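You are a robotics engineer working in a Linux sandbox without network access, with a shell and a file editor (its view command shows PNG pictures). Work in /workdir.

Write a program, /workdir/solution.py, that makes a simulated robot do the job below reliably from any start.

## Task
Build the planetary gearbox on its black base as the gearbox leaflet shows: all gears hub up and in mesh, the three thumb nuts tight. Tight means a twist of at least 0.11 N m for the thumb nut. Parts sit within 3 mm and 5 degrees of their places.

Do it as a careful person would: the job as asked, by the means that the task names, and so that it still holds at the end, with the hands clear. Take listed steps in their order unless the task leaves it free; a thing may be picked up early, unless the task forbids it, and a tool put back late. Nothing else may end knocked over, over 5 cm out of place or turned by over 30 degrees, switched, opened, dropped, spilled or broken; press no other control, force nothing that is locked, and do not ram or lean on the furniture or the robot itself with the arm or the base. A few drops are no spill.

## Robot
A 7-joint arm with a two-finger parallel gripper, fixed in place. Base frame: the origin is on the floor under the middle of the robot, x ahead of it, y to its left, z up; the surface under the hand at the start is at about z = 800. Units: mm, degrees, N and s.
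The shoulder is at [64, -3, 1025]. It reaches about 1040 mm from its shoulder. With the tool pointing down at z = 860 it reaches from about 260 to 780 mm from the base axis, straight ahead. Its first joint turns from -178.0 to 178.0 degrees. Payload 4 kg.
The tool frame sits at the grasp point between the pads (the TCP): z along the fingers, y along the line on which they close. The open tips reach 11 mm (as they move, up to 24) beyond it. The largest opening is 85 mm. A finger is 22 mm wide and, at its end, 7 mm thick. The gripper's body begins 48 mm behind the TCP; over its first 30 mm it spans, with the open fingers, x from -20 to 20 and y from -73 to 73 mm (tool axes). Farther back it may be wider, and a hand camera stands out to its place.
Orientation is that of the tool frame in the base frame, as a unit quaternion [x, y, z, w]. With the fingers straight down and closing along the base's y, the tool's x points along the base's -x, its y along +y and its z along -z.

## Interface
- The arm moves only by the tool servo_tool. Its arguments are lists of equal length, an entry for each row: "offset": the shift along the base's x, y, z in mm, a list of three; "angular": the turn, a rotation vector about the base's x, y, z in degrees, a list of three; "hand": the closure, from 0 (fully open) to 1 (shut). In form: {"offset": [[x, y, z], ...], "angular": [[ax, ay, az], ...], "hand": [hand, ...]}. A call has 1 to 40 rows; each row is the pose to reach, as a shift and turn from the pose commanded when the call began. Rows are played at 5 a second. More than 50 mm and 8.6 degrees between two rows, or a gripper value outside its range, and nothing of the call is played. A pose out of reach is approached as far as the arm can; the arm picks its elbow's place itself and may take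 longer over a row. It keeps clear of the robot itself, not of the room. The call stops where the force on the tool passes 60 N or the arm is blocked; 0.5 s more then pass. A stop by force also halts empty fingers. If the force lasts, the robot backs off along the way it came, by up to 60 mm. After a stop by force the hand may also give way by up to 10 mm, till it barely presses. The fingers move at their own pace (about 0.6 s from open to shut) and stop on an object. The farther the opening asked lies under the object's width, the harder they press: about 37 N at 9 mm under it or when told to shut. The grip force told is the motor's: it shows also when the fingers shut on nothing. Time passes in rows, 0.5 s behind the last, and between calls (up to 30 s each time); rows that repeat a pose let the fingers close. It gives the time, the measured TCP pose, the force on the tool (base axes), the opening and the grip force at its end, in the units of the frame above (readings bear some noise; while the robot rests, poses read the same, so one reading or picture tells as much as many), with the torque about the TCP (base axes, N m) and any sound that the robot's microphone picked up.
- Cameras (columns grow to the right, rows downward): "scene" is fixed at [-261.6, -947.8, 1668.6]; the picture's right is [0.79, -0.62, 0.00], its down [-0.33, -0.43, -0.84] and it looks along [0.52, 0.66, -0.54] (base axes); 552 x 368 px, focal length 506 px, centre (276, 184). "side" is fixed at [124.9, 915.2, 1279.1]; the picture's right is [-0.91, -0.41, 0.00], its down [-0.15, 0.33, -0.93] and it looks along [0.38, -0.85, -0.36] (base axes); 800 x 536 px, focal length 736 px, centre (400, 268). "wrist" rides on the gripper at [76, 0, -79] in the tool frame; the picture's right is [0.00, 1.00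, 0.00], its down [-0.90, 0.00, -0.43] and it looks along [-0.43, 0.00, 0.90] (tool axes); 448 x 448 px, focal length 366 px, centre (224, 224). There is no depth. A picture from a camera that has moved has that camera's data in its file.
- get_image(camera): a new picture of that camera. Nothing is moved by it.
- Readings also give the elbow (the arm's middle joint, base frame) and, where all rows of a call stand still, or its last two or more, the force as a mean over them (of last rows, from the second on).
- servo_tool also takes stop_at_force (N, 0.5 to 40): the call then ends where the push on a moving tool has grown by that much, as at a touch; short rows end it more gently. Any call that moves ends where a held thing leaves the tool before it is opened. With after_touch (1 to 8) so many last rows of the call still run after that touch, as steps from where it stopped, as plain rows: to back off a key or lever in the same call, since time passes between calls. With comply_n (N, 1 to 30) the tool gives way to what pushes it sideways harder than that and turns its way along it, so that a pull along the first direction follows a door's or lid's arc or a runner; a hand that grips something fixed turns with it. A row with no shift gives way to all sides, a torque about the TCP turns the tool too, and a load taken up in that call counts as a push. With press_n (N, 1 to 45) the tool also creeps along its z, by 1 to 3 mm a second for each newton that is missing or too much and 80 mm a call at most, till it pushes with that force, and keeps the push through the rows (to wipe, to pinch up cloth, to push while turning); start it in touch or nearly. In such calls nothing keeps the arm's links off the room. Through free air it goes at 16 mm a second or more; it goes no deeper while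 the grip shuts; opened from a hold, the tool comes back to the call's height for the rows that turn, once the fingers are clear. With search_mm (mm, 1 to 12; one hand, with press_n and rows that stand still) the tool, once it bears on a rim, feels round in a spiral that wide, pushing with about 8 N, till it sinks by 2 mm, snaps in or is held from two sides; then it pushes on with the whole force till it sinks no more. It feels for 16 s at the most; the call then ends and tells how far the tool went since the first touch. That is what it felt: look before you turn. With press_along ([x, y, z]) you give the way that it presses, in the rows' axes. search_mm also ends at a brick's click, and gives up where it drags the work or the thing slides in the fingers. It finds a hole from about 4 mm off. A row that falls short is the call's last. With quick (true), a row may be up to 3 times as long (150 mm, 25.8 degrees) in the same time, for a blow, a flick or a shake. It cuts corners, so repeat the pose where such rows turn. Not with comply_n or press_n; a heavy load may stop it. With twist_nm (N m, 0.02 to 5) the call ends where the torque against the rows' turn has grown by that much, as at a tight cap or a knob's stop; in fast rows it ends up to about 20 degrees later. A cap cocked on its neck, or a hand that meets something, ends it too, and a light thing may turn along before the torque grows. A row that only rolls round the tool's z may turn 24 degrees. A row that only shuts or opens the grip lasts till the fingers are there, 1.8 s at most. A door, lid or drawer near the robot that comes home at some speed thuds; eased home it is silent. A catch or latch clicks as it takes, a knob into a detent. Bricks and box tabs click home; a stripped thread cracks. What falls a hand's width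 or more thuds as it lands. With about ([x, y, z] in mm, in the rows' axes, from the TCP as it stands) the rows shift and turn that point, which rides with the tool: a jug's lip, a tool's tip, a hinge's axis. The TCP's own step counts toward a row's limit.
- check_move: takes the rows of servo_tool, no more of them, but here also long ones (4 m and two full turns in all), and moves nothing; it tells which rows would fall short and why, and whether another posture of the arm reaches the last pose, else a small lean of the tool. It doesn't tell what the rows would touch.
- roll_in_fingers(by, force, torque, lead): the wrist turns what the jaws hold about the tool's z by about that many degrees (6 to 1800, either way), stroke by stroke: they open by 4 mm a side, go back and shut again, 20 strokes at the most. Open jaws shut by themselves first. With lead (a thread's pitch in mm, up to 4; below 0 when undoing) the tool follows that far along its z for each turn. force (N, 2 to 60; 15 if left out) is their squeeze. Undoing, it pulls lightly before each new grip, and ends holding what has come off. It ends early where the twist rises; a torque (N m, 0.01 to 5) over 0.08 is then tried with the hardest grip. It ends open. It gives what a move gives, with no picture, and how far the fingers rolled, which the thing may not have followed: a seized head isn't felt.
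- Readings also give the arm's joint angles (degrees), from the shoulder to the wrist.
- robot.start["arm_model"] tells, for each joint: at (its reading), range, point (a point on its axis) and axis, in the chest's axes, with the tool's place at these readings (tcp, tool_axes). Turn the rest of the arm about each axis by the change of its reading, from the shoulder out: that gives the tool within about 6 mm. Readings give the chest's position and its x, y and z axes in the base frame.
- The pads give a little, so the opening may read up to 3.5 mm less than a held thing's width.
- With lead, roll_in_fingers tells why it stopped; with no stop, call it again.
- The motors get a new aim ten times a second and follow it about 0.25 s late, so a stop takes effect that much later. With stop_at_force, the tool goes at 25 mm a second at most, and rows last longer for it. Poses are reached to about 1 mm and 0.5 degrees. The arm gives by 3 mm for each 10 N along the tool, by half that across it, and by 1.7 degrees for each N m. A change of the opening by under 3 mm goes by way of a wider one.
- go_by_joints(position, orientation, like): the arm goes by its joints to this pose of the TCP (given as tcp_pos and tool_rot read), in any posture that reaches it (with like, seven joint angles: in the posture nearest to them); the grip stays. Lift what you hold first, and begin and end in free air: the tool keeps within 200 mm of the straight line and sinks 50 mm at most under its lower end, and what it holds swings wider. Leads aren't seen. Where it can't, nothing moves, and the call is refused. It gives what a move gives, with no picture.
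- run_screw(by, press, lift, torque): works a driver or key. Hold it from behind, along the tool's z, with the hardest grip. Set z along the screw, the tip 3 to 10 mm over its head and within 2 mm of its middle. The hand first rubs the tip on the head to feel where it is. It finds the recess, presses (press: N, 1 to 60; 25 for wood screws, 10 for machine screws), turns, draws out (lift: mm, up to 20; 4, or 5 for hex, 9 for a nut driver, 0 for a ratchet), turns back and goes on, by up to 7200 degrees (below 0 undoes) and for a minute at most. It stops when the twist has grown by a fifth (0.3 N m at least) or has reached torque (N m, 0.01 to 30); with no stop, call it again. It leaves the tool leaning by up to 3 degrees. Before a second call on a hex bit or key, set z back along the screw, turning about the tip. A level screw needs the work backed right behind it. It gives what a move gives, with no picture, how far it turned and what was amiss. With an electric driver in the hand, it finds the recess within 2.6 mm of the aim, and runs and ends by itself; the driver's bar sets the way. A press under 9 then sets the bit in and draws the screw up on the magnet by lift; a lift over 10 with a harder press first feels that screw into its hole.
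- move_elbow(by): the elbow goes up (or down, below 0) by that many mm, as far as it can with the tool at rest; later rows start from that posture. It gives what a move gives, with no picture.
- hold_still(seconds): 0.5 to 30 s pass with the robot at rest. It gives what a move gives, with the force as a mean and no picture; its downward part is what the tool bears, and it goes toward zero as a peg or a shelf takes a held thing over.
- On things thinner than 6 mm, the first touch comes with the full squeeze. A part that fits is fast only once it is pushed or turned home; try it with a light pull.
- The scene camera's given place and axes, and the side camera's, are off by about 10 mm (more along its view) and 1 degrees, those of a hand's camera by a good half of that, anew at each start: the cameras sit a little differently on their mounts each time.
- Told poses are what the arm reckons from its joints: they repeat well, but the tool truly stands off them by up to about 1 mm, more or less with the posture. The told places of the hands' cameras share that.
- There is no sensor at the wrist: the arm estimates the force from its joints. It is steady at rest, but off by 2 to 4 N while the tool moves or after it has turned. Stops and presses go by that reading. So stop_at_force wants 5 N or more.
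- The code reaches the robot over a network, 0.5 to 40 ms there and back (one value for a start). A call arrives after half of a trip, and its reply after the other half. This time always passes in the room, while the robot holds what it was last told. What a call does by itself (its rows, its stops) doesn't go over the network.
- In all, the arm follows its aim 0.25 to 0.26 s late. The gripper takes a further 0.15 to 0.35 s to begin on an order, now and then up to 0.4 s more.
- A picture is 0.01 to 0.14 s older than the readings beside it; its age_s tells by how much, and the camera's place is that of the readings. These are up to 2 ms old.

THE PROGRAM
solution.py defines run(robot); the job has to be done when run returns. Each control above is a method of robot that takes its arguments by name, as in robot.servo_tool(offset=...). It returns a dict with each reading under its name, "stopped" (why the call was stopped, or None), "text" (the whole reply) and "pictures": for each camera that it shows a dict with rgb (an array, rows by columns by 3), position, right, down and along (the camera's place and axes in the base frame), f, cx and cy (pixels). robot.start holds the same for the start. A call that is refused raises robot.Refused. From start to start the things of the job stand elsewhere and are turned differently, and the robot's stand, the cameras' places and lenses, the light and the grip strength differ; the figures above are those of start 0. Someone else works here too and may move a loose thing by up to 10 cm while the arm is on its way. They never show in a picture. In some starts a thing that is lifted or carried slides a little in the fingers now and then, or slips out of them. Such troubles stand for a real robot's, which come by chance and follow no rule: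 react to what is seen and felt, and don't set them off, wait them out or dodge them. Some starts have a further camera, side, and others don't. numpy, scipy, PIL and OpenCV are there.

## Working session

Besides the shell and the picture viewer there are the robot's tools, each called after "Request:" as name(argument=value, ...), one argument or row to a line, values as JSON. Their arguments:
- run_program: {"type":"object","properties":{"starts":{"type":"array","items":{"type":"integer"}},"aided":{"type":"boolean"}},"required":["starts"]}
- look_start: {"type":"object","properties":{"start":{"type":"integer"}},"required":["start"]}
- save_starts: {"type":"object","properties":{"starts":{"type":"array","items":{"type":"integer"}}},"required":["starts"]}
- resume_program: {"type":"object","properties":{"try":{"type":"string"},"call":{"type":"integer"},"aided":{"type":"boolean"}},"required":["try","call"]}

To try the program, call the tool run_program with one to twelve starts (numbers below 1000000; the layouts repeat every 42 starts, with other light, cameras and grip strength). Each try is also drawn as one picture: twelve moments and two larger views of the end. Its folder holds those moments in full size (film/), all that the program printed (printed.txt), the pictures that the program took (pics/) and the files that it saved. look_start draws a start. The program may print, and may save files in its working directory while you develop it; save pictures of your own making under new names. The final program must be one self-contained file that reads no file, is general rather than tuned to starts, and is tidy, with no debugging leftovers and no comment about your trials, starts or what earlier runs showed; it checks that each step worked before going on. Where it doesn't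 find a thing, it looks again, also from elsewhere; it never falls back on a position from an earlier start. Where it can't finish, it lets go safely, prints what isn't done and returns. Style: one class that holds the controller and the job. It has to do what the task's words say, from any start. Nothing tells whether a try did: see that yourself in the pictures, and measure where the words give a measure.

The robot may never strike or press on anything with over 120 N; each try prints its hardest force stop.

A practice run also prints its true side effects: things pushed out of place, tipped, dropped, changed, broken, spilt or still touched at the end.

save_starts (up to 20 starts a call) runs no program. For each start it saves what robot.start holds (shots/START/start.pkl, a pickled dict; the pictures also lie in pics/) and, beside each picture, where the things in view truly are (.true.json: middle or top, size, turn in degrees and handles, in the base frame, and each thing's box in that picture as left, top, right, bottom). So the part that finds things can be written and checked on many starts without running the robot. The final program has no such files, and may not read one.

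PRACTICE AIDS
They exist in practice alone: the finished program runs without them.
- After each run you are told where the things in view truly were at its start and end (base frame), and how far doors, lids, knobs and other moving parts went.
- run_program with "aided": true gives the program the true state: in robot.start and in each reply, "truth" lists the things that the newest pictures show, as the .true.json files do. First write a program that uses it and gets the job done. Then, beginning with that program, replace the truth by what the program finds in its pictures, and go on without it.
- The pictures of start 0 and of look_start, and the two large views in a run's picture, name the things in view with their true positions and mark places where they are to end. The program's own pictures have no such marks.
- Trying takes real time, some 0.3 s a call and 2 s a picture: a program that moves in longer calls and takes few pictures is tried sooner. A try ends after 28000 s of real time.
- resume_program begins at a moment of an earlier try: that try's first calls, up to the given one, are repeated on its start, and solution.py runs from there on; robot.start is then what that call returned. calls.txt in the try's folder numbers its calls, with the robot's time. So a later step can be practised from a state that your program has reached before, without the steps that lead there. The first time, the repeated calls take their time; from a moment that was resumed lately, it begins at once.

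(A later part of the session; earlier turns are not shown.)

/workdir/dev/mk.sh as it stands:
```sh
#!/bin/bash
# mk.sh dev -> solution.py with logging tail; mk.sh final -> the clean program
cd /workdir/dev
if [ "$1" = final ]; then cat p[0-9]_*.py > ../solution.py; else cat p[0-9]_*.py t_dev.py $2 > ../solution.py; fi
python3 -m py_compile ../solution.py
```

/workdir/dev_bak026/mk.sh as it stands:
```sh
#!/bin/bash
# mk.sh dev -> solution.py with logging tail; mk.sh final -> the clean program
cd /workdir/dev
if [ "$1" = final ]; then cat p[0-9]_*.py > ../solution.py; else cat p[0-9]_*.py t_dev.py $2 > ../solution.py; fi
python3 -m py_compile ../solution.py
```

```bash
cd /workdir/dev; ./mk.sh final; python3 lint.py | grep -v "unused local"; sed -n 1,520p ../solution.py
```

```text
unused globals {'_', 'run'}
undefined attrs set() unused {'__init__', 'run'}
long []
"""Builds the planetary gearbox: pins, sun gear, planet gears, ring gear, bridge, thumb nuts.

The wrist camera is calibrated on the base's three brass bushes. Parts are then found by
matching the edges of simple solid models to its pictures. Lengths are in mm and angles in
degrees; a pose is a 4 x 4 matrix. A part's own frame has its origin in the middle of its
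underside and z up its axis. The base's frame has its origin at the foot of the motor shaft
and x towards the rear post.
"""
import functools
import itertools
from types import SimpleNamespace

import cv2
import numpy as np
from scipy import ndimage
from scipy.optimize import least_squares
from scipy.spatial.transform import Rotation

X, Y, Z = np.eye(3)

PLATE_HEIGHT = 65.3          # top of the black plate over the bench
PLATE_BACK, PLATE_FRONT, PLATE_SIDE, PLATE_THICKNESS = 65.5, -52.5, 64.0, 12.0
BUSH_ANGLES, BUSH_CIRCLE = (60.0, -60.0, 180.0), 24.0
POST_ANGLES, POST_CIRCLE = (0.0, 120.0, -120.0), 55.0
SHOULDER, STUD_TOP, SHAFT_TOP = 40.8, 54.7, 17.7     # heights over the plate
BOARD, RACK = 8.0, 18.0      # heights of the boards and of the pin rack over the bench
LEAFLET_WIDTH, LEAFLET_LENGTH, LEAFLET_LEAN = 420.0, 297.0, 60.0
BENCH_GUESS = 800.0
PIN_DEPTH = 9.6
TOOTH_HEIGHT = 12.0
ARM_WIDTH, ARM_THICKNESS = 19.0, 5.8     # of the bridge
NUT_PITCH = 1.0
NUT_TWIST = 0.2              # N m; tight is 0.11 or more
SURE, LIKELY = 0.85, 0.6     # scores of a match to a picture
LEVEL_SLACK = (9, 9, 0.01, 0.01, 0.01, 9)    # how far a thing that lies flat may shift and turn
WIDE_OPEN = 85.2
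APPROACH = 48.0              # length of the straight way into and out of a grasp
MOST_LEAN = 63.0             # of the fingers from plumb
WRIST = -309.5 * Z           # where the last three joints meet, in the tool frame
LOOKOUT = np.array([420.0, 0.0, 1140.0])     # a place for the hand, well above everything


# ---------------------------------------------------------------- poses

def unit(v):
    return v / np.maximum(np.linalg.norm(v, axis=-1, keepdims=True), 1e-9)


def wrap(angle, period=360.0):
    return (angle + period / 2) % period - period / 2


def bearing(v):
    return float(np.degrees(np.arctan2(v[1], v[0])))


def towards(angle):
    """Level unit vector(s) with the given bearing(s)."""
    a = np.radians(angle)
    return np.stack([np.cos(a), np.sin(a), np.zeros_like(a)], axis=-1)


def angle_between(a, b):
    return float(np.degrees(np.arctan2(np.linalg.norm(np.cross(a, b)), np.dot(a, b))))


def shift(v):
    pose = np.eye(4)
    pose[:3, 3] = v
    return pose


def turn(rotation_vector):
    pose = np.eye(4)
    pose[:3, :3] = cv2.Rodrigues(np.radians(np.asarray(rotation_vector, float)))[0]
    return pose


def turn_vector(pose):
    return Rotation.from_matrix(pose[:3, :3]).as_rotvec(degrees=True)


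def swing(a, b):
    """The shortest turn that takes direction a to direction b."""
    axis = np.cross(a, b)
    if np.linalg.norm(axis) < 1e-6:
        axis = np.cross(a, X if abs(a[0]) < 0.9 else Y)
    return turn(unit(axis) * angle_between(a, b))


def inverse(pose):
    return np.linalg.inv(pose)


def apply(pose, points):
    return np.asarray(points, float) @ pose[:3, :3].T + pose[:3, 3]


def origin(pose):
    return pose[:3, 3].copy()


def axis_of(pose):
    return pose[:3, 2].copy()


def tilt_of(pose):
    return angle_between(axis_of(pose), Z)


def spin_of(pose):
    """Bearing of the x axis once the z axis has been swung plumb."""
    plumb = Z if pose[2, 2] > 0 else -Z
    return bearing((swing(axis_of(pose), plumb) @ pose)[:3, 0])


def placed(pose, local_point, at):
    """The pose, shifted so that one of its own points lies at the given place."""
    return shift(at - apply(pose, local_point)) @ pose


def blend(a, b, t):
    pose = turn(t * turn_vector(b @ inverse(a))) @ a
    pose[:3, 3] = (1 - t) * origin(a) + t * origin(b)
    return pose


def row_count(a, b, speed):
    """How many servo rows the step between two poses needs, as a fraction."""
    return max(np.linalg.norm(origin(b) - origin(a)) * 5 / speed, np.linalg.norm(turn_vector(b @ inverse(a))) / 7.2)


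def paced(poses, speed):
    """Evenly spaced servo rows along a chain of poses."""
    run = np.cumsum([0] + [row_count(a, b, speed) + 1e-6 for a, b in zip(poses, poses[1:])])
    places = np.interp(np.linspace(0, run[-1], int(run[-1]) + 2)[1:-1], run, np.arange(len(poses)))
    return [blend(poses[int(k)], poses[int(k) + 1], k % 1) for k in places] + [poses[-1]]


def plumb(pose, pivot):
    """The pose, swung upright about one of its own points."""
    return placed(swing(axis_of(pose), Z) @ pose, pivot, apply(pose, pivot))


def tool_attitude(pointing, camera_side):
    """Tool with its fingers along `pointing` and its camera towards that bearing."""
    return swing(-Z, pointing) @ turn(Z * camera_side) @ turn(X * 180)


# ---------------------------------------------------------------- the gripper's shape

def finger_reach(opening):
    """How far the fingertips reach beyond the TCP; they swing on 57.5 mm links."""
    return float(np.sqrt(57.5 ** 2 - (opening / 2 - 5.7) ** 2)) - 33.0


def finger_blocks(opening):
    """Each finger as stacked blocks, each block as eight corners in the tool frame."""
    tip, pad = finger_reach(opening), opening / 2
    levels = [(tip, 11, pad, pad + 7.2), (tip - 18, 11, pad, pad + 12), (tip - 37, 13.5, pad, pad + 19),
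              (tip - 47, 14, pad, pad + 32), (tip - 58, 19.5, min(pad + 1, 30), pad + 35),
              (-66, 19.5, 8, 62 + 0.25 * pad)]
    return [np.array([(sx * half, side * y, z) for z, half, *ys in pair for sx in (-1, 1) for y in ys])
            for side in (-1, 1) for pair in zip(levels, levels[1:])]


@functools.lru_cache(maxsize=256)
def finger_points(opening):
    weights = np.array([[u * v * w for u in (a, 1 - a) for v in (b, 1 - b) for w in (c, 1 - c)]
                        for a in np.linspace(0, 1, 5) for b in np.linspace(0, 1, 6) for c in np.linspace(0, 1, 4)])
    return np.concatenate([weights @ block for block in finger_blocks(opening)])


def block_points(*spans):
    return np.array(list(itertools.product(*(np.linspace(a, b, int((b - a) / 14) + 2) for a, b in spans))))


BODY_POINTS = np.concatenate(
    [radius * towards(np.arange(0, 360, 20.0)) + z * Z
     for radius, levels in ((44, range(-82, -150, -15)), (48, range(-150, -330, -20))) for z in levels]
    + [block_points((-20, 20), (-66, 66), (-85, -66)), block_points((-30, 30), (-30, 30), (-64, -63)),
       block_points((40, 112), (-26, 26), (-125, -68)), block_points((40, 80), (-48, 48), (-205, -165))])


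# ---------------------------------------------------------------- pictures

def project(view, points, camera=None):
    camera = view.camera if camera is None else camera
    local = (np.asarray(points, float) - camera[:3, 3]) @ camera[:3, :3]
    return local[..., :2] / np.maximum(local[..., 2:], 1.0) * view.f + view.centre


def on_level(view, pixels, height):
    """Where the rays through these pixels meet a level plane."""
    flat = (np.asarray(pixels, float) - view.centre) / view.f
    rays = np.concatenate([flat, np.ones_like(flat[..., :1])], -1) @ view.camera[:3, :3].T
    return origin(view.camera) + rays * (height - view.camera[2, 3]) / np.minimum(rays[..., 2:], -1e-3)


def sample(image, pixels, method=cv2.INTER_LINEAR):
    """Values of an image at a two-dimensional array of pixel positions; zero outside."""
    return cv2.remap(image.astype(np.float32), np.clip(pixels, -99, 9999).astype(np.float32), None, method)


def unhidden(view, points):
    """Which points lie inside the picture and are not behind a finger."""
    pixel = np.rint(project(view, points)).astype(int)
    rows, columns = view.clear.shape
    u, v = np.clip(pixel[..., 0], 3, columns - 4), np.clip(pixel[..., 1], 3, rows - 4)
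    local = apply(inverse(view.tool), points)
    between = (np.abs(local[..., 1]) < view.opening / 2 - 0.3) & (local[..., 2] < finger_reach(view.opening))
    return (u == pixel[..., 0]) & (v == pixel[..., 1]) & (view.clear[v, u] | between)


def brassiness(image):
    red, green, blue = np.moveaxis(image.astype(np.float32), -1, 0)
    return (np.minimum(red, 1.4 * green) - blue - np.maximum(red - 1.8 * green, 0)) / (red + blue + 20)


def bush_points(base):
    return apply(base, BUSH_CIRCLE * towards(np.array(BUSH_ANGLES)))


def spot_base(view, height):
    """Rough pose of the base, but for thirds of a turn: three brass spots on a black field."""
    light = view.image.mean(axis=2)
    yellow = view.image[..., :2].mean(axis=2) - view.image[..., 2]
    dark = 0.42 * np.percentile(light, 90)
    on_black = cv2.medianBlur(light.astype(np.uint8), 41) < dark
    spots = (brassiness(view.image) > 0.22) & (yellow > 0.25 * dark) & on_black & view.clear
    _, _, boxes, _ = cv2.connectedComponentsWithStats(cv2.dilate(spots.astype(np.uint8), np.ones((3, 3))))
    boxes = np.array([box for box in boxes[1:] if 6 <= min(box[2:4]) and max(box[2:4]) <= 45]).reshape(-1, 5)
    boxes = boxes[np.argsort(-boxes[:, 4])[:25]]
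    points = on_level(view, boxes[:, :2] + (boxes[:, 2:4] - 1) / 2, height)
    best, best_error = None, 0.12
    for triple in itertools.combinations(points, 3):
        corners = np.array(triple)
        sides = np.linalg.norm(corners - np.roll(corners, 1, axis=0), axis=1) / (BUSH_CIRCLE * np.sqrt(3))
        if abs(sides.mean() - 1) > 0.15 or np.ptp(sides) > best_error:
            continue
        middle = corners.mean(axis=0)
        around = middle + towards(np.arange(0, 360, 10.0))[:, None] * np.array([[35], [40], [45]])
        if np.mean(sample(light, project(view, around)) < dark) > 0.65:
            spin = np.angle(sum(np.exp(3j * np.radians(bearing(middle - c))) for c in corners), deg=True) / 3
            best, best_error = shift(middle) @ turn(Z * spin), np.ptp(sides)
    return best


def bush_pixel(view, guess):
    """Exact pixel of the middle of a bush near the guessed point, or None."""
    spokes, radii = towards(np.arange(0, 360, 7.5)), np.arange(2.0, 8.1, 0.1)
    yellow = view.image[..., :2].mean(axis=2) - 0.6 * view.image[..., 2]
    terms = np.c_[spokes[:, :2], np.ones(len(spokes))]
    middle = np.array(guess, float)
    for _ in range(4):
        if not unhidden(view, middle + 7 * spokes).all():
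            return None
        profile = sample(yellow, project(view, middle + spokes[:, None] * radii[:, None]))
        floor = 0.65 * profile.min(axis=1, keepdims=True) + 0.35 * profile.max(axis=1, keepdims=True)
        weight = np.maximum(profile - floor, 1e-6)
        radius = weight @ radii / weight.sum(axis=1)
        circle = least_squares(lambda q, r=radius: terms @ q - r, [0, 0, 5], loss="cauchy", f_scale=0.15)
        middle[:2] += circle.x[:2]
    good = np.percentile(np.abs(circle.fun), 70) < 0.2 and abs(circle.x[2] - 5) < 0.7
    return project(view, middle) if good else None


def plate_lightness(views, base):
    """Mean brightness just inside the plate's corners: low only for the true heading."""
    corners = apply(base, [[(x, y, 0) for x in (PLATE_FRONT + inset, PLATE_BACK - inset)
                            for y in (inset - PLATE_SIDE, PLATE_SIDE - inset)] for inset in (2.5, 4, 6)])
    return np.concatenate([sample(v.image, project(v, corners))[unhidden(v, corners)] for v in views]).mean()


# ---------------------------------------------------------------- the parts' shapes

def circle(radius, centre=(0.0, 0.0)):
    return radius * towards(np.arange(0, 360, 7.5))[:, :2] + np.asarray(centre)[:2]


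def rectangle(near, far, side):
    return np.array([(near, -side), (far, -side), (far, side), (near, side)], float)


def repeated(corners, count):
    """An outline made of a few corners, repeated round the axis."""
    spins = np.exp(2j * np.pi * np.arange(count) / count)
    points = (spins[:, None] * np.array([complex(x, y) for x, y in corners])).ravel()
    return np.c_[points.real, points.imag]


def mirrored(half):
    return [(x, -y) for x, y in half] + half[::-1]


def filled(shape, points):
    index = np.clip(((points - shape.corner) / shape.cell).astype(int), 0, np.array(shape.voxels.shape) - 1)
    return shape.voxels[index[..., 0], index[..., 1], index[..., 2]]


def solid(name, prisms, step, bevel=0.0, cell=0.4, alike=1, stages=(0, 90, 180), **facts):
    """A part made of prisms (outline, bottom, top, solid or hollow), with points on its edges.

    `period` is the turn after which the part looks the same (0 if it is round). `rests` lists
    the tilts and heights of the middle at which it can lie; the first `alike` of them are easily
    confused. `stages` are the tilts at which it is set down to be righted; from one under 90 it
    tips upright by itself. `bands` are the cylinders by which it can be held (diameter, height,
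    lowest level for the fingers); it is fitted by the first. `usual` is the score of a good match.
    """
    radius = max(np.linalg.norm(outline, axis=1).max() for outline, *_ in prisms)
    height = max(top for _, _, top, is_solid in prisms if is_solid)
    shape = SimpleNamespace(name=name, prisms=prisms, radius=radius, height=height, middle=height / 2 * Z, cell=cell,
                            small=radius < 20, alike=alike, stages=stages,
                            corner=np.array([-radius - 2, -radius - 2, -2]), **facts)
    width = int((2 * radius + 4) / shape.cell)
    levels = np.arange(-2, height + 2, shape.cell) + shape.cell / 2
    shape.voxels = np.zeros((width, width, len(levels)), bool)
    rims, walls = [], []
    for outline, bottom, top, is_solid in prisms:
        fine = np.zeros((3 * width, 3 * width), np.uint8)
        cv2.fillPoly(fine, [((outline - shape.corner[:2]) * 3 / shape.cell).astype(np.int32)], 1)
        shape.voxels[(fine.T[1::3, 1::3, None] > 0) & (levels > bottom) & (levels < top)] = is_solid
        corners = np.c_[outline, np.zeros(len(outline))]
        sides = np.roll(corners, -1, axis=0) - corners
        normals = np.cross(unit(sides), Z) * (1 if is_solid else -1)
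        ends = np.r_[0, np.cumsum(np.linalg.norm(sides, axis=1))]
        for run in np.arange(step / 2, ends[-1], step):
            k = np.searchsorted(ends, run) - 1
            point = corners[k] + unit(sides[k]) * (run - ends[k])
            rims += [(point + z * Z, unit(sides[k]), normals[k], up * Z) for z, up in ((bottom, -1), (top, 1))]
        walls += [(corner + z * Z, normals[k - 1], normals[k])
                  for k, corner in enumerate(corners) for z in np.arange(bottom + step / 2, top, step)]
    rims, walls = np.array(rims), np.reshape(walls, (-1, 3, 3))
    point, _, out, up = np.moveaxis(rims, 1, 0)
    out, up = 1.5 * cell * out, 1.5 * cell * up
    shape.rims = rims[filled(shape, point - out - up)
                      & ~filled(shape, point + out - up) & ~filled(shape, point + up - out)]
    shape.rims[:, 0] += bevel * (shape.rims[:, 3] - shape.rims[:, 2])
    out = 1.5 * cell * unit(walls[:, 1] + walls[:, 2])
    shape.walls = walls[filled(shape, walls[:, 0] - out) & ~filled(shape, walls[:, 0] + out)]
    coarse = shape.voxels[::3, ::3, ::3]
    shape.skin = (np.argwhere(coarse & ~ndimage.binary_erosion(coarse)) * 3 + 0.5) * shape.cell + shape.corner
    return shape


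TEETH = repeated(mirrored([(9.45, 1.55), (11.2, 1.6), (12.4, 1.25), (13.6, 0.45)]), 12)
INNER_TEETH = repeated(mirrored([(37.95, 2.3), (34.3, 0.4)]), 36)
SPOKES = repeated(mirrored([(3.0, 4.7), (39.0, 4.7)]), 3)
ARMS = repeated(mirrored([(5.6, 9.5)] + [(55 + x, y) for x, y, _ in 9.5 * towards(np.arange(90, 0, -20.0))]), 3)
ARM_HOLES = POST_CIRCLE * towards(np.array(POST_ANGLES))
GEAR_RESTS = ((0, 10), (22, 6), (34, 7), (62, 12), (90, 13), (125, 12), (180, 10))

PIN = solid("planet pin", [(circle(3.9), 0.6, 29.4, True)],
            step=0.8, bevel=0.45, count=3, colour="plain", usual=0.55, period=0,
            rests=((0, 15), (90, 4)), bands=((8, 23, 16), (8, 23, None)))
# A polished pin mirrors what it stands on, so the rim of its foot does not show.
STANDING_PIN = SimpleNamespace(**{**vars(PIN), "rims": PIN.rims[PIN.rims[:, 3, 2] > 0]})
PLANET = solid("planet gear", [(TEETH, 0, 12, True), (circle(7.4), 12, 19.7, True), (circle(4), 0, 19.7, False)],
               step=1.2, count=3, colour="plain", usual=0.5, period=30,
               rests=GEAR_RESTS, bands=((15.5, 17, 13), (27, 6, None)))
SUN = solid("sun gear", [(TEETH, 0, 12, True), (circle(8.6), 12, 20.7, True), (circle(4), 0, 20.7, False)],
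            step=1.2, count=1, colour="brass", usual=0.42, period=30,
            rests=GEAR_RESTS, bands=((17.5, 17, 13), (27, 6, None)))
NUT = solid("thumb nut", [(circle(6.4), 0, 5.6, True), (circle(10.7), 5.6, 14.6, True), (circle(3), 0, 14.6, False)],
            step=1.0, count=3, colour="brass", usual=0.8, period=0, alike=6,
            rests=((0, 7.3), (18, 8.5), (47, 10), (90, 11), (155, 5), (180, 7.3)), bands=((22, 10, 4), (22, 10, None)))
RING = solid("ring gear",
             [(circle(44.8), 0, 26.4, True), (circle(38), 12, 26.4, False), (INNER_TEETH, 0, 12, False),
              (SPOKES, 22, 26.4, True), (circle(10.7), 22, 37.6, True), (circle(6), 37.6, 66.8, True)],
             step=2.2, count=1, colour="red", usual=0.55, period=120, stages=(0, 50, 90, 134),
             rests=((0, 34), (8, 31), (22, 48), (36, 53), (50, 56), (66, 54), (90, 45), (118, 36), (134, 27)),
             bands=((12, 56, 44), (12, 56, None), (12, 52, None)))
BRIDGE = solid("bearing bridge",
               [(ARMS, 0, 5.7, True), (circle(16.9), 0, 17.1, True), (circle(6), 0, 17.1, False)]
               + [(circle(3.2, hole), 0, 5.7, False) for hole in ARM_HOLES],
               step=2.0, count=1, colour="blue", usual=0.8, period=120, alike=4, stages=(0, 68, 180),
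               rests=((0, 9), (8, 7), (180, 9), (168, 10), (22, 18), (42, 28), (68, 38), (145, 25), (120, 36)),
               bands=((34, 12, 7.5),))
PLATE = solid("base plate", [(rectangle(PLATE_FRONT, PLATE_BACK, PLATE_SIDE), 0, PLATE_THICKNESS, True)],
              step=2.5, cell=1.0, usual=0.6)
RING_BOARD = solid("ring board", [(rectangle(-95, 95, 135), 0, BOARD, True)], step=5.0, cell=2.0, usual=0.8)
GEAR_BOARD = solid("gear board",
                   [(rectangle(-55, 55, 120), 0, BOARD, True), (rectangle(18, 42, 80), BOARD, RACK, True)],
                   step=5.0, cell=2.0, usual=0.8)
DARK_PRINT = rectangle(-137, -69.5, 36.6) - [0, 134.2]
LEAFLET = solid("leaflet", [(rectangle(-LEAFLET_LENGTH / 2, LEAFLET_LENGTH / 2, LEAFLET_WIDTH / 2), 0, 2, True),
                            (DARK_PRINT, 0, 2, False)],
                step=5.0, cell=1.0, usual=0.8)


# ---------------------------------------------------------------- matching shapes to pictures

def edge_field(image):
    """Edge directions as doubled angles (complex); a clear edge has a length near one."""
    smooth = cv2.GaussianBlur(np.sqrt(image + np.float32(8)), (0, 0), 0.8)
    slope = (cv2.Scharr(smooth, -1, 1, 0) + 1j * cv2.Scharr(smooth, -1, 0, 1)) / 32
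    energy = (np.abs(slope) ** 2).sum(axis=2)
    return ((slope ** 2).sum(axis=2) / (energy + 0.01 + 5 * np.median(energy))).astype(np.complex64)


def shrunk(view):
    """The view at a third of its size."""
    image = cv2.blur(view.image, (3, 3))[1::3, 1::3]
    return SimpleNamespace(**{**vars(view), "image": image, "f": view.f / 3, "centre": (view.centre - 1) / 3,
                              "clear": view.clear[1::3, 1::3], "field": edge_field(image)})


def visible_edges(shape, pose, view, most=None):
    """The edge points that the view shows: places, pixels and normals in the picture."""
    eye = apply(inverse(pose), origin(view.camera))
    facing = np.einsum("nij,nj->ni", shape.walls[:, 1:], eye - shape.walls[:, 0])
    walls = shape.walls[facing[:, 0] * facing[:, 1] < 0]
    points = np.r_[shape.rims[:, 0], walls[:, 0]]
    along = np.r_[shape.rims[:, 1], np.tile(Z, (len(walls), 1))]
    out = unit(np.r_[shape.rims[:, 2] + shape.rims[:, 3], walls[:, 1] + walls[:, 2]])
    if most and len(points) > most:
        some = np.linspace(0, len(points) - 1, most).astype(int)
        points, along, out = points[some], along[some], out[some]
    steps = np.geomspace(1, np.hypot(2 * shape.radius, shape.height), 26)[:, None, None]
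    seen = ~filled(shape, points + 1.4 * shape.cell * out + steps * unit(eye - points)).any(axis=0)
    seen &= np.abs((along * unit(eye - points)).sum(axis=1)) < 0.98
    points, along = apply(pose, points[seen]), along[seen] @ pose[:3, :3].T
    pixels = project(view, points)
    along = project(view, points + 0.1 * along) - pixels
    seen = unhidden(view, points)
    return points[seen], pixels[seen], unit(along[seen])[:, ::-1] * [1, -1]


def match_scores(shape, pose, views, offsets=np.zeros((1, 3)), most=None):
    """How well the shape's edges lie on the pictures' (1 is good), for each shift of the pose.

    Every direction of edge counts alike, so that a long straight edge is no match.
    """
    total, count = np.zeros(len(offsets)), 0
    middle = apply(pose, shape.middle)
    for view in views:
        _, pixels, normals = visible_edges(shape, pose, view, most)
        flat = [1, view.field.shape[1]]
        moves = np.rint(project(view, middle + offsets) - project(view, middle)).astype(int) @ flat
        found = view.field.take(moves[:, None] + np.rint(pixels).astype(int) @ flat, mode="clip")
        wanted = (normals[:, 0] - 1j * normals[:, 1]) ** 2
        weights = 1 / (3 + (np.outer(wanted, wanted.conj()).real > 0.8).sum(axis=1))
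        total += (found @ (wanted * weights).astype(np.complex64)).real
        count += weights.sum()
    return total / max(count, 2) / shape.usual


def edge_offsets(view, pixels, normals, span):
    """Distance along each normal to the likeliest edge within `span` pixels, and its weight."""
    steps = np.arange(-span - 1, span + 1.01, 0.25)
    profile = np.sqrt(np.maximum(sample(view.image, pixels[:, None] + normals[:, None] * steps[:, None],
                                        cv2.INTER_CUBIC), 0) + 8)
    slope = np.linalg.norm(profile[:, 6:] - profile[:, :-6], axis=2)
    middle, before, after = slope[:, 1:-1], slope[:, :-2], slope[:, 2:]
    peaks = middle * (middle >= before) * (middle > after)
    best = (np.sqrt(peaks) * np.exp(-0.5 * (steps[4:-4] / span) ** 2)).argmax(axis=1)
    peak, before, after = (a[np.arange(len(best)), best] for a in (peaks, before, after))
    between = np.clip(0.5 * (after - before) / np.maximum(2 * peak - before - after, 1e-6), -0.5, 0.5)
    return steps[4:-4][best] + 0.25 * between, peak ** 2 / (peak ** 2 + 1.0)


def refine(shape, pose, views, slack=(20, 20, 20, 40, 40, 40), axes=np.eye(3), spans=(3, 2.5, 2, 1.5, 1.5)):
    """Moves the pose onto the pictures' edges; gives it with its score.

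    `slack` is how far it may be expected to shift along and turn about the three `axes`.
    """
    moved = np.zeros(6)
    stiffness = np.diag(1 / np.square(slack))
    for span in spans:
        middle = apply(pose, shape.middle)
        rows, gaps, weights = [np.zeros((0, 6))], [[]], [[]]
        for view in views:
            points, pixels, normals = visible_edges(shape, pose, view)
            if len(points) == 0:
                continue
            gap, weight = edge_offsets(view, pixels, normals, span)
            per_mm = np.stack([((project(view, points + 0.1 * a) - pixels) * normals).sum(1) * 10 for a in axes.T], 1)
            rows.append(np.c_[per_mm, np.radians(np.cross((points - middle) @ axes, per_mm))])
            gaps.append(gap)
            weights.append(weight)
        rows, gaps, weights = (np.concatenate(a) for a in (rows, gaps, weights))
        step = np.zeros(6)
        for _ in range(4):
            weighted = rows.T * (weights / (1 + ((gaps - rows @ step) / (0.35 * span)) ** 2))
            step = np.linalg.solve(weighted @ rows + stiffness, weighted @ gaps - stiffness @ moved)
        moved += step
        pose = placed(turn(axes @ step[3:]) @ pose, shape.middle, middle + axes @ step[:3])
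    return pose, float(match_scores(shape, pose, views)[0])


def best_fit(fits):
    return max(fits, key=lambda fit: fit[1])


def level_grid(reach, step):
    x, y = np.meshgrid(*[np.arange(-reach, reach + 0.01, step)] * 2)
    return np.c_[x.ravel(), y.ravel(), np.zeros(x.size)]


def lookalikes(shape):
    """Moves of a part in its own frame that leave most of its edges where they are."""
    if shape.small:
        return [np.eye(4)]
    flip = shift(shape.prisms[0][2] * Z) @ turn(X * 180)
    return [side @ turn(Z * spin) for side in (np.eye(4), flip) for spin in range(0, 120, 10 if shape is RING else 120)]


def attitudes(shape, tilt):
    """Turns that cover all the ways in which the shape can lie at this tilt."""
    spins = np.arange(0, shape.period, 6 if shape.small else 20 if shape is RING else 8) if shape.period else [0]
    headings = np.linspace(0, 360, int(np.ceil(44 * np.sqrt(abs(np.sin(np.radians(tilt)))) + 0.01)), endpoint=False)
    return [turn(towards(heading) * tilt) @ turn(Z * spin) for heading in headings for spin in spins]


# ---------------------------------------------------------------- the bench
# A map has one cell for each mm of the base's frame, rows along x and columns along y.

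MAP_CORNER, MAP_SIZE = np.array([-330, -660]), (800, 1320)
MAP_X, MAP_Y = (cells + corner for cells, corner in zip(np.ogrid[:MAP_SIZE[0], :MAP_SIZE[1]], MAP_CORNER))
PLATE_AREA = (MAP_X > PLATE_FRONT - 1) & (MAP_X < PLATE_BACK + 1) & (np.abs(MAP_Y) < PLATE_SIDE + 1)
```

```bash
cd /workdir/dev; sed -n 514,850p ../solution.py
```

```text
# ---------------------------------------------------------------- the bench
# A map has one cell for each mm of the base's frame, rows along x and columns along y.

MAP_CORNER, MAP_SIZE = np.array([-330, -660]), (800, 1320)
MAP_X, MAP_Y = (cells + corner for cells, corner in zip(np.ogrid[:MAP_SIZE[0], :MAP_SIZE[1]], MAP_CORNER))
PLATE_AREA = (MAP_X > PLATE_FRONT - 1) & (MAP_X < PLATE_BACK + 1) & (np.abs(MAP_Y) < PLATE_SIDE + 1)


def map_cells(base, points):
    cells = np.rint(apply(inverse(base), points)[..., :2]).astype(int) - MAP_CORNER
    return tuple(np.moveaxis(np.clip(cells, 0, np.array(MAP_SIZE) - 1), -1, 0))


def map_points(base, rows, columns, height):
    return apply(base, np.stack(np.broadcast_arrays(rows + MAP_CORNER[0], columns + MAP_CORNER[1],
                                                    height - base[2, 3]), axis=-1))


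def footprint(base, pose, outline):
    rows, columns = map_cells(base, apply(pose, np.c_[outline, np.zeros(len(outline))]))
    return cv2.fillConvexPoly(np.zeros(MAP_SIZE, np.uint8), np.c_[columns, rows].astype(np.int32), 1) > 0


def grown(heights, margin):
    return cv2.dilate(heights, cv2.getStructuringElement(cv2.MORPH_ELLIPSE, (2 * margin + 1,) * 2))


def behind_plate(eye, base, points):
    local, eye = apply(inverse(base), points), apply(inverse(base), eye)
    hidden = np.zeros(local.shape[:-1], bool)
    for level in (0, -PLATE_THICKNESS):
        x, y, _ = np.moveaxis(local + (eye - local) * (level - local[..., 2:]) / (eye[2] - local[..., 2:]), -1, 0)
        hidden |= (x > PLATE_FRONT - 2) & (x < PLATE_BACK + 2) & (np.abs(y) < PLATE_SIDE + 2)
    return hidden & (local[..., 2] < -PLATE_THICKNESS)


def in_sight(view, base, points):
    """Which points the view shows, hidden by neither a finger nor the base's plate."""
    return unhidden(view, points) & ~behind_plate(origin(view.camera), base, points)


def mosaic(base, views, layers, height, favour_overhead=4):
    """A map of the mean of the views' layers, as they lie on a level plane."""
    points = map_points(base, *(np.mgrid[:MAP_SIZE[0]:2, :MAP_SIZE[1]:2] + 0.5), height)
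    total, weights = 0, 1e-30
    for view, layer in zip(views, layers):
        weight = in_sight(view, base, points) * unit(origin(view.camera) - points)[..., 2] ** favour_overhead
        total = total + np.atleast_3d(sample(layer, project(view, points))) * weight[..., None]
        weights = weights + weight[..., None]
    return cv2.resize((total / weights).astype(np.float32), MAP_SIZE[::-1])


def specks(image):
    """Contrast of all that is small in every direction; long edges and plain surfaces have none."""
    grey = cv2.pyrDown(np.sqrt(image.mean(axis=2, dtype=np.float32) + 8))
    ends = np.rint(14 * towards(np.arange(0, 180, 10.0))[:, :2]).astype(int)
    lines = [cv2.line(np.zeros((29, 29), np.uint8), (14 - end).tolist(), (14 + end).tolist(), 1) for end in ends]
    without_dark = np.min([cv2.morphologyEx(grey, cv2.MORPH_CLOSE, line) for line in lines], axis=0)
    without_bright = np.max([cv2.morphologyEx(grey, cv2.MORPH_OPEN, line) for line in lines], axis=0)
    return cv2.pyrUp(np.clip(without_dark - without_bright - 0.15, 0, 1.5))


def colour_mask(view, colour):
    """Where a picture has the colour; plain steel is told by its contrast alone."""
    red, green, blue = np.moveaxis(view.image.astype(np.float32), -1, 0)
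    if colour == "red":
        return red > 1.9 * green + 10
    if colour == "blue":
        return (blue > 1.7 * red + 10) & (green > 0.3 * blue + 0.6 * red)
    if colour == "brass":
        return brassiness(view.image) > 0.33
    return specks(view.image)


def raised_points(views):
    """Points of printed or textured things, from features that neighbouring views share."""
    sift = cv2.SIFT_create(700, contrastThreshold=0.02)
    features = [sift.detectAndCompute(v.image.mean(axis=2).astype(np.uint8), v.clear.astype(np.uint8)) for v in views]
    points = [np.zeros((0, 3))]
    for (a, (keys_a, codes_a)), (b, (keys_b, codes_b)) in itertools.combinations(zip(views, features), 2):
        if min(len(keys_a), len(keys_b)) < 5 or not 60 < np.linalg.norm(origin(a.camera) - origin(b.camera)) < 260:
            continue
        matches = cv2.BFMatcher(cv2.NORM_L2, True).match(codes_a, codes_b)
        pixels = np.array([(keys_a[m.queryIdx].pt, keys_b[m.trainIdx].pt) for m in matches])
        found = cv2.triangulatePoints(inverse(a.camera)[:3], inverse(b.camera)[:3],
                                      ((pixels[:, 0] - a.centre) / a.f).T, ((pixels[:, 1] - b.centre) / b.f).T)
        found = (found[:3] / found[3]).T
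        points.append(found[np.linalg.norm(project(a, found) - pixels[:, 0], axis=1) < 1.2])
    return np.concatenate(points)


def find_leaflet(base, views):
    """Pose of the leaning leaflet's middle, or None: a plane through its print, then its outline."""
    points = apply(inverse(base), raised_points(views)) + PLATE_HEIGHT * Z
    points = points[(points[:, 2] > 8) & (points[:, 2] < 270) & (points[:, 0] > PLATE_BACK + 20)]
    if len(points) < 10:
        return None
    votes = []
    for skew in np.arange(-25, 25, 0.5):
        feet = points @ towards(skew) - points[:, 2] / np.tan(np.radians(LEAFLET_LEAN))
        counts = (np.abs(feet - feet[:, None]) < 2.5).sum(axis=1)
        votes.append((counts.max(), skew, feet[counts.argmax()]))
    _, skew, foot = max(votes)
    pose = base @ turn(Z * skew) @ shift([foot, 0, -PLATE_HEIGHT]) @ turn(-Y * LEAFLET_LEAN)
    poses = [pose @ shift([LEAFLET_LENGTH / 2 + 5, y, -2]) for y in range(-360, 361, 2)]
    pose = max(poses, key=lambda p: match_scores(LEAFLET, p, views[-7:], most=120)[0])
    pose, score = refine(LEAFLET, pose, views, slack=(5, 5, 2, 0.5, 0.5, 1))
    return pose if score > 0.75 else None


def find_board(shape, base, plan, views):
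    """Pose of a board, or None; it is first sought in the plan, a map taken as a picture from far above."""
    camera = base @ shift((1e5 - PLATE_HEIGHT) * Z) @ turn(unit(X + Y) * 180)
    above = SimpleNamespace(camera=camera, f=1e5, centre=-MAP_CORNER[::-1], tool=camera, opening=0,
                            clear=plan.any(axis=2), field=ndimage.uniform_filter(edge_field(plan), 3))
    offsets = level_grid(150, 3)
    poses = [base @ shift([-25, side, -PLATE_HEIGHT]) @ turn(Z * skew)
             for side in (-240, 240) for skew in np.arange(-30, 31, 1.5)]
    scores, pose = max(((match_scores(shape, p, [above], offsets, 150), p) for p in poses), key=lambda t: t[0].max())
    pose, score = refine(shape, shift(offsets[scores.argmax()]) @ pose, views, LEVEL_SLACK, spans=(5, 4, 3, 2, 1.5))
    return pose if score > 0.4 else None


def behind_front_edge(plan):
    """What the plan shows behind the bench's front edge, which is its longest straight step in brightness."""
    light = np.log(plan.mean(axis=2) + 1)
    shown = ndimage.binary_erosion(light > 1, iterations=3)
    rise = (np.clip(np.gradient(light, axis=0), -0.04, 0.04) * shown * (MAP_X < PLATE_FRONT)).ravel()
    depths = (np.rint(MAP_X + slope * MAP_Y).astype(int) + MAP_SIZE[0] for slope in np.arange(-0.4, 0.4, 0.004))
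    steps, depth = max(((np.abs(np.bincount(d.ravel(), rise)), d) for d in depths), key=lambda t: t[0].max())
    return shown & (depth > steps.argmax() + 5)


def boxes_round(mask, smallest):
    """The mask's larger patches, each filled out to the rectangle round it."""
    mask = cv2.morphologyEx(mask.astype(np.uint8), cv2.MORPH_OPEN, np.ones((5, 5)))
    boxes = np.zeros(MAP_SIZE, np.uint8)
    for outline in cv2.findContours(mask, cv2.RETR_EXTERNAL, cv2.CHAIN_APPROX_SIMPLE)[0]:
        if cv2.contourArea(outline) > smallest:
            cv2.fillConvexPoly(boxes, np.rint(cv2.boxPoints(cv2.minAreaRect(outline))).astype(np.int32), 1)
    return boxes > 0


def chart_bench(base, views):
    """Map of the heights of all but the loose parts, and of where on the bench a part can lie."""
    bench = base[2, 3] - PLATE_HEIGHT
    plan = mosaic(base, views, [view.image for view in views], bench + BOARD, 30)
    boards = [(shape, find_board(shape, base, plan, views)) for shape in (RING_BOARD, GEAR_BOARD)]
    leaflet_pose = find_leaflet(base, views)
    if leaflet_pose is None or any(pose is None for _, pose in boards):
        return None
    leaflet = np.zeros(MAP_SIZE, np.float32)
    face = apply(leaflet_pose, level_grid(50, 0.5) / 100 * [LEAFLET_LENGTH, LEAFLET_WIDTH, 0])
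    leaflet[map_cells(base, face)] = np.maximum(face[:, 2] - bench, RACK + 2)
    leaflet = grown(leaflet, 3)
    bins = boxes_round((plan[..., 2] > 2.2 * plan[..., 1] + 15) & (leaflet == 0), 700)

    uncharted = (MAP_X > 300) | (MAP_Y < -540) | (MAP_Y > 580)
    patches = [(bins, 80), (uncharted, 100), (PLATE_AREA, PLATE_HEIGHT),
               (np.hypot(MAP_X, MAP_Y) < 4.5, PLATE_HEIGHT + SHAFT_TOP)]
    patches += [(footprint(base, pose, outline), height)
                for shape, pose in boards for outline, _, height, _ in shape.prisms]
    patches += [(np.hypot(MAP_X - post[0], MAP_Y - post[1]) < radius, PLATE_HEIGHT + height)
                for post in ARM_HOLES for radius, height in ((6.5, SHOULDER), (3.5, STUD_TOP))]
    heights = leaflet
    for mask, height in patches:
        heights[mask] = np.maximum(heights[mask], height)
    return heights + np.float32(bench), behind_front_edge(plan) & (grown(heights, 3) <= RACK)


def peaks_of(base, layer, least, most, heights):
    """The points of a map's strongest peaks."""
    cells = np.argwhere((layer == cv2.dilate(layer, np.ones((15, 15)))) & (layer > least))
    cells = cells[np.argsort(-layer[tuple(cells.T)])[:most]]
    return map_points(base, *cells.T, heights[tuple(cells.T)])


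def colour_map(base, views, colour, heights):
    return mosaic(base, views, [colour_mask(view, colour) for view in views], heights[::2, ::2])


def likely_places(base, views, shape, allowed, floors):
    """Where the pictures show something of the shape's colour and size: the best points, and a grid over the base."""
    heights = floors + (20 if shape is RING else 7)
    evidence = colour_map(base, views, shape.colour, heights)
    spread = shape.radius * (0.8 if shape is RING or shape is PIN else 0.45)
    at_base = np.hypot(MAP_X - 7, MAP_Y) < 105
    if not shape.small:
        return peaks_of(base, cv2.GaussianBlur(evidence * (allowed | at_base), (0, 0), spread), 0.08, 4, heights), []
    on_bench, anywhere = (cv2.GaussianBlur(layer, (0, 0), spread) for layer in (evidence * allowed, evidence))
    least, most = (0.04, 45) if shape is PIN else (0.12, 20)
    grid = np.nonzero((MAP_X % 14 == 0) & (MAP_Y % 14 == 0) & at_base & (anywhere > least))
    return peaks_of(base, on_bench, least, most, heights), map_points(base, *grid, heights[grid])


def arrivals(base, views, earlier_views, allowed, floors):
    """Where small things have come to lie since the earlier pictures, which were taken from the same places."""
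    now, before = (colour_map(base, these, "plain", floors + 5) for these in (views, earlier_views))
    return peaks_of(base, cv2.GaussianBlur((now - before) * allowed, (0, 0), 4), 0.25, 8, floors + 5)


def best_pose(shape, views, point, floors, reach, rests):
    """The best matching pose near a point, among these ways of resting on these floors.

    A large part is first sought in shrunk pictures, and farther from the point.
    """
    slack = (9, 9, 0.5, 1, 1, 20) if shape is PIN else (9, 9, 2 if shape.small else 9, 9, 9, 20)
    shape = STANDING_PIN if shape is PIN and rests == PIN.rests[:1] else shape
    rough, reach = (views, reach) if shape.small else ([shrunk(view) for view in views], reach + 20)
    step = np.linalg.norm(origin(rough[0].camera) - point) / rough[0].f * 1.2
    offsets = np.concatenate([level_grid(reach, step) + (floor - floors[0]) * Z for floor in floors])
    trials = []
    for tilt, height in rests:
        ranked = []
        for attitude in attitudes(shape, tilt):
            pose = placed(attitude, shape.middle, np.r_[point[:2], floors[0] + height])
            scores = match_scores(shape, pose, rough[:3], offsets, 160)
            ranked.append((shift(offsets[scores.argmax()]) @ pose, scores.max()))
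        trials += sorted(ranked, key=lambda trial: -trial[1])[:3 if shape.small else 6]
    for pictures in [views] if shape.small else [rough, views]:
        trials = [refine(shape, pose, pictures, slack) for pose, _ in trials]
        trials += [refine(shape, best_fit(trials)[0] @ move, pictures, slack, spans=(6, 5, 4, 3, 2, 1.5))
                   for move in lookalikes(shape)]
        trials = sorted(trials, key=lambda trial: -trial[1])[:10]
    return trials[0]


# ---------------------------------------------------------------- ways to hold a part

# Where on the pads a part may lie: how far beside their middle, and how far up from their tips.
PAD_PLACES = ((0, 6), (0, 3), (-3, 4), (3, 4), (-6, 3.5), (6, 3.5), (-8.6, 2.2), (8.6, 2.2))


def new_part(shape, pose, score=0.0):
    """`misses` counts the failed tries to take the part."""
    return SimpleNamespace(shape=shape, pose=pose, score=score, misses=0)


def middle_of(part):
    return apply(part.pose, part.shape.middle)


def touches(part, point, margin):
    """Whether, seen from above, the point lies on the part or within the margin of it."""
    return np.linalg.norm((apply(part.pose, part.shape.skin) - point)[:, :2], axis=1).min() < margin + 2


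def lie_alike(shape, a, b):
    between = inverse(a) @ b
    return tilt_of(between) < 12 and (shape is not BRIDGE or abs(wrap(spin_of(between), shape.period)) < 12)


def holds(part, bands, pitches):
    """Tool poses in the part's frame that close across its axis, each with its width and a penalty."""
    uphill = bearing(part.pose[2, :3])
    for (width, height, lowest), pitch in itertools.product(bands, pitches):
        sine, cosine = np.sin(np.radians(pitch)), np.cos(np.radians(pitch))
        if lowest is None:
            places = PAD_PLACES
        elif abs(pitch) <= 30:
            aside = np.clip(pitch / 4, -5, 5)
            places = [(aside, (height - lowest - (11 - abs(aside)) * abs(sine)) / cosine)]
        else:
            continue
        tip, fingers = finger_reach(width - 2), finger_points(width + 2) * [1.25 if part.shape is RING else 1, 1, 1]
        for aside, depth in places:
            hold = placed(turn(Y * pitch) @ turn(X * 180), [aside, 0, tip - depth], height * Z)
            if not filled(part.shape, apply(hold, fingers)).any():
                penalty = abs(aside) + 3 * max(0, 4 - depth) + 5 * (lowest is None) + 0.5 * abs(pitch)
                yield from ((turn(Z * (uphill + spin)) @ hold, width, penalty) for spin in range(0, 360, 15))


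def edge_holds(shape, pitches):
    """Like holds, but across the ring's wall or the end of one of the bridge's arms."""
    if shape is RING:
        spins, width, point, depth = range(0, 360, 15), 12, [0, shape.radius - 6, 4], 4
    else:
        spins, width, point, depth = POST_ANGLES, ARM_WIDTH, [POST_CIRCLE - 6, 0, ARM_THICKNESS / 2], 9
    for pitch, aside in itertools.product(pitches, (0, -4, 4)):
        hold = placed(turn(Y * pitch) @ turn(X * 180), [aside, 0, finger_reach(width - 2) - depth], point)
        if not filled(shape, apply(hold, finger_points(width + 11))).any() and (shape is RING or hold[0, 2] < 0.4):
            yield from ((turn(Z * spin) @ hold @ turn(Z * roll), width, 10 + abs(aside))
                        for spin in spins for roll in (0, 180))


def straddles(part, base):
    """Like holds, but closing level round the whole part from any side, however it lies."""
    skin = apply(part.pose, part.shape.skin) - middle_of(part)
    for heading in np.r_[bearing(axis_of(part.pose)) + np.arange(0, 360, 15), spin_of(base) + np.arange(0, 360, 90)]:
        across = towards(heading + 90)
        low, high = (skin @ across).min() - 0.5, (skin @ across).max() + 0.5
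        skew = abs(wrap(angle_between(across, axis_of(part.pose)), 90))
        places = PAD_PLACES + ((-9, 0), (9, 0)) if high - low < 70 else ()
        for lean, (aside, depth) in itertools.product((-45, -28, -16, -8, 0, 8, 16, 28, 45), places):
            pose = placed(turn(Z * heading) @ turn(Y * lean) @ turn(X * 180),
                          [aside, 0, finger_reach(high - low - 6) - depth], middle_of(part) + across * (low + high) / 2)
            yield inverse(part.pose) @ pose, round(high - low), 2 * abs(aside) + 3 * max(0, 4 - depth) + skew / 2


def set_down_attitudes(hold, tilt):
    """Turns of a part that leave it at this tilt with the fingers closing level."""
    tips = [turn(hold[:3, 1] * angle) for angle in {tilt, -tilt}]
    return [turn(Z * heading) @ tip for heading in range(0, 360, 20) for tip in tips]


def held_pose(shape, grip, view):
    """The held part's pose; it may have sunk or spun between the pads if it then matches clearly better."""
    fits, margin = [], 0.3 if shape.small else 0.1
    for sunk, spin in itertools.product((0, 1, 2, 3, 4, 5, 6.5, 8), range(-15, 15, 5) if shape.period else [0]):
        pose, score = refine(shape, shift(-sunk * Z) @ view.tool @ grip @ turn(Z * spin), [view],
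                             slack=(0.3, 0.3, 0.05, 0.1, 0.3, 3), axes=view.tool[:3, :3], spans=(3, 2, 1.5))
        fits.append((pose, score - margin * (sunk > 0) - 0.01 * sunk - 0.1 * (spin != 0)))
    return best_fit(fits)[0]


def seated_pose(shape, pose, views):
    """The pose and score of a part on its pin or stud, where a gear may have turned."""
    spins = range(-15, 15, 5) if shape.period and shape is not BRIDGE else [0]
    found, score = best_fit(refine(shape, pose @ turn(Z * spin), views, (0.6, 0.6, 0.5, 0.1, 0.1, 5)) for spin in spins)
    return shift(origin(pose)) @ turn(Z * spin_of(found)), score * (np.linalg.norm(origin(found) - origin(pose)) < 2.5)


def centred(grip):
    """A part's pose in the tool frame once the pads have closed on it."""
    axis, point = axis_of(grip), apply(grip, 12 * Z)
    if abs(axis[1]) > 0.35 or abs(point[1]) > 20:
        return grip
    return placed(swing(axis, unit(axis * [1, 0, 1])) @ grip, 12 * Z, point * [1, 0, 1])


class GearboxBuilder:
    """The arm's controller and the job."""

    def __init__(self, robot):
        self.robot = robot
        self.reading = robot.start
```

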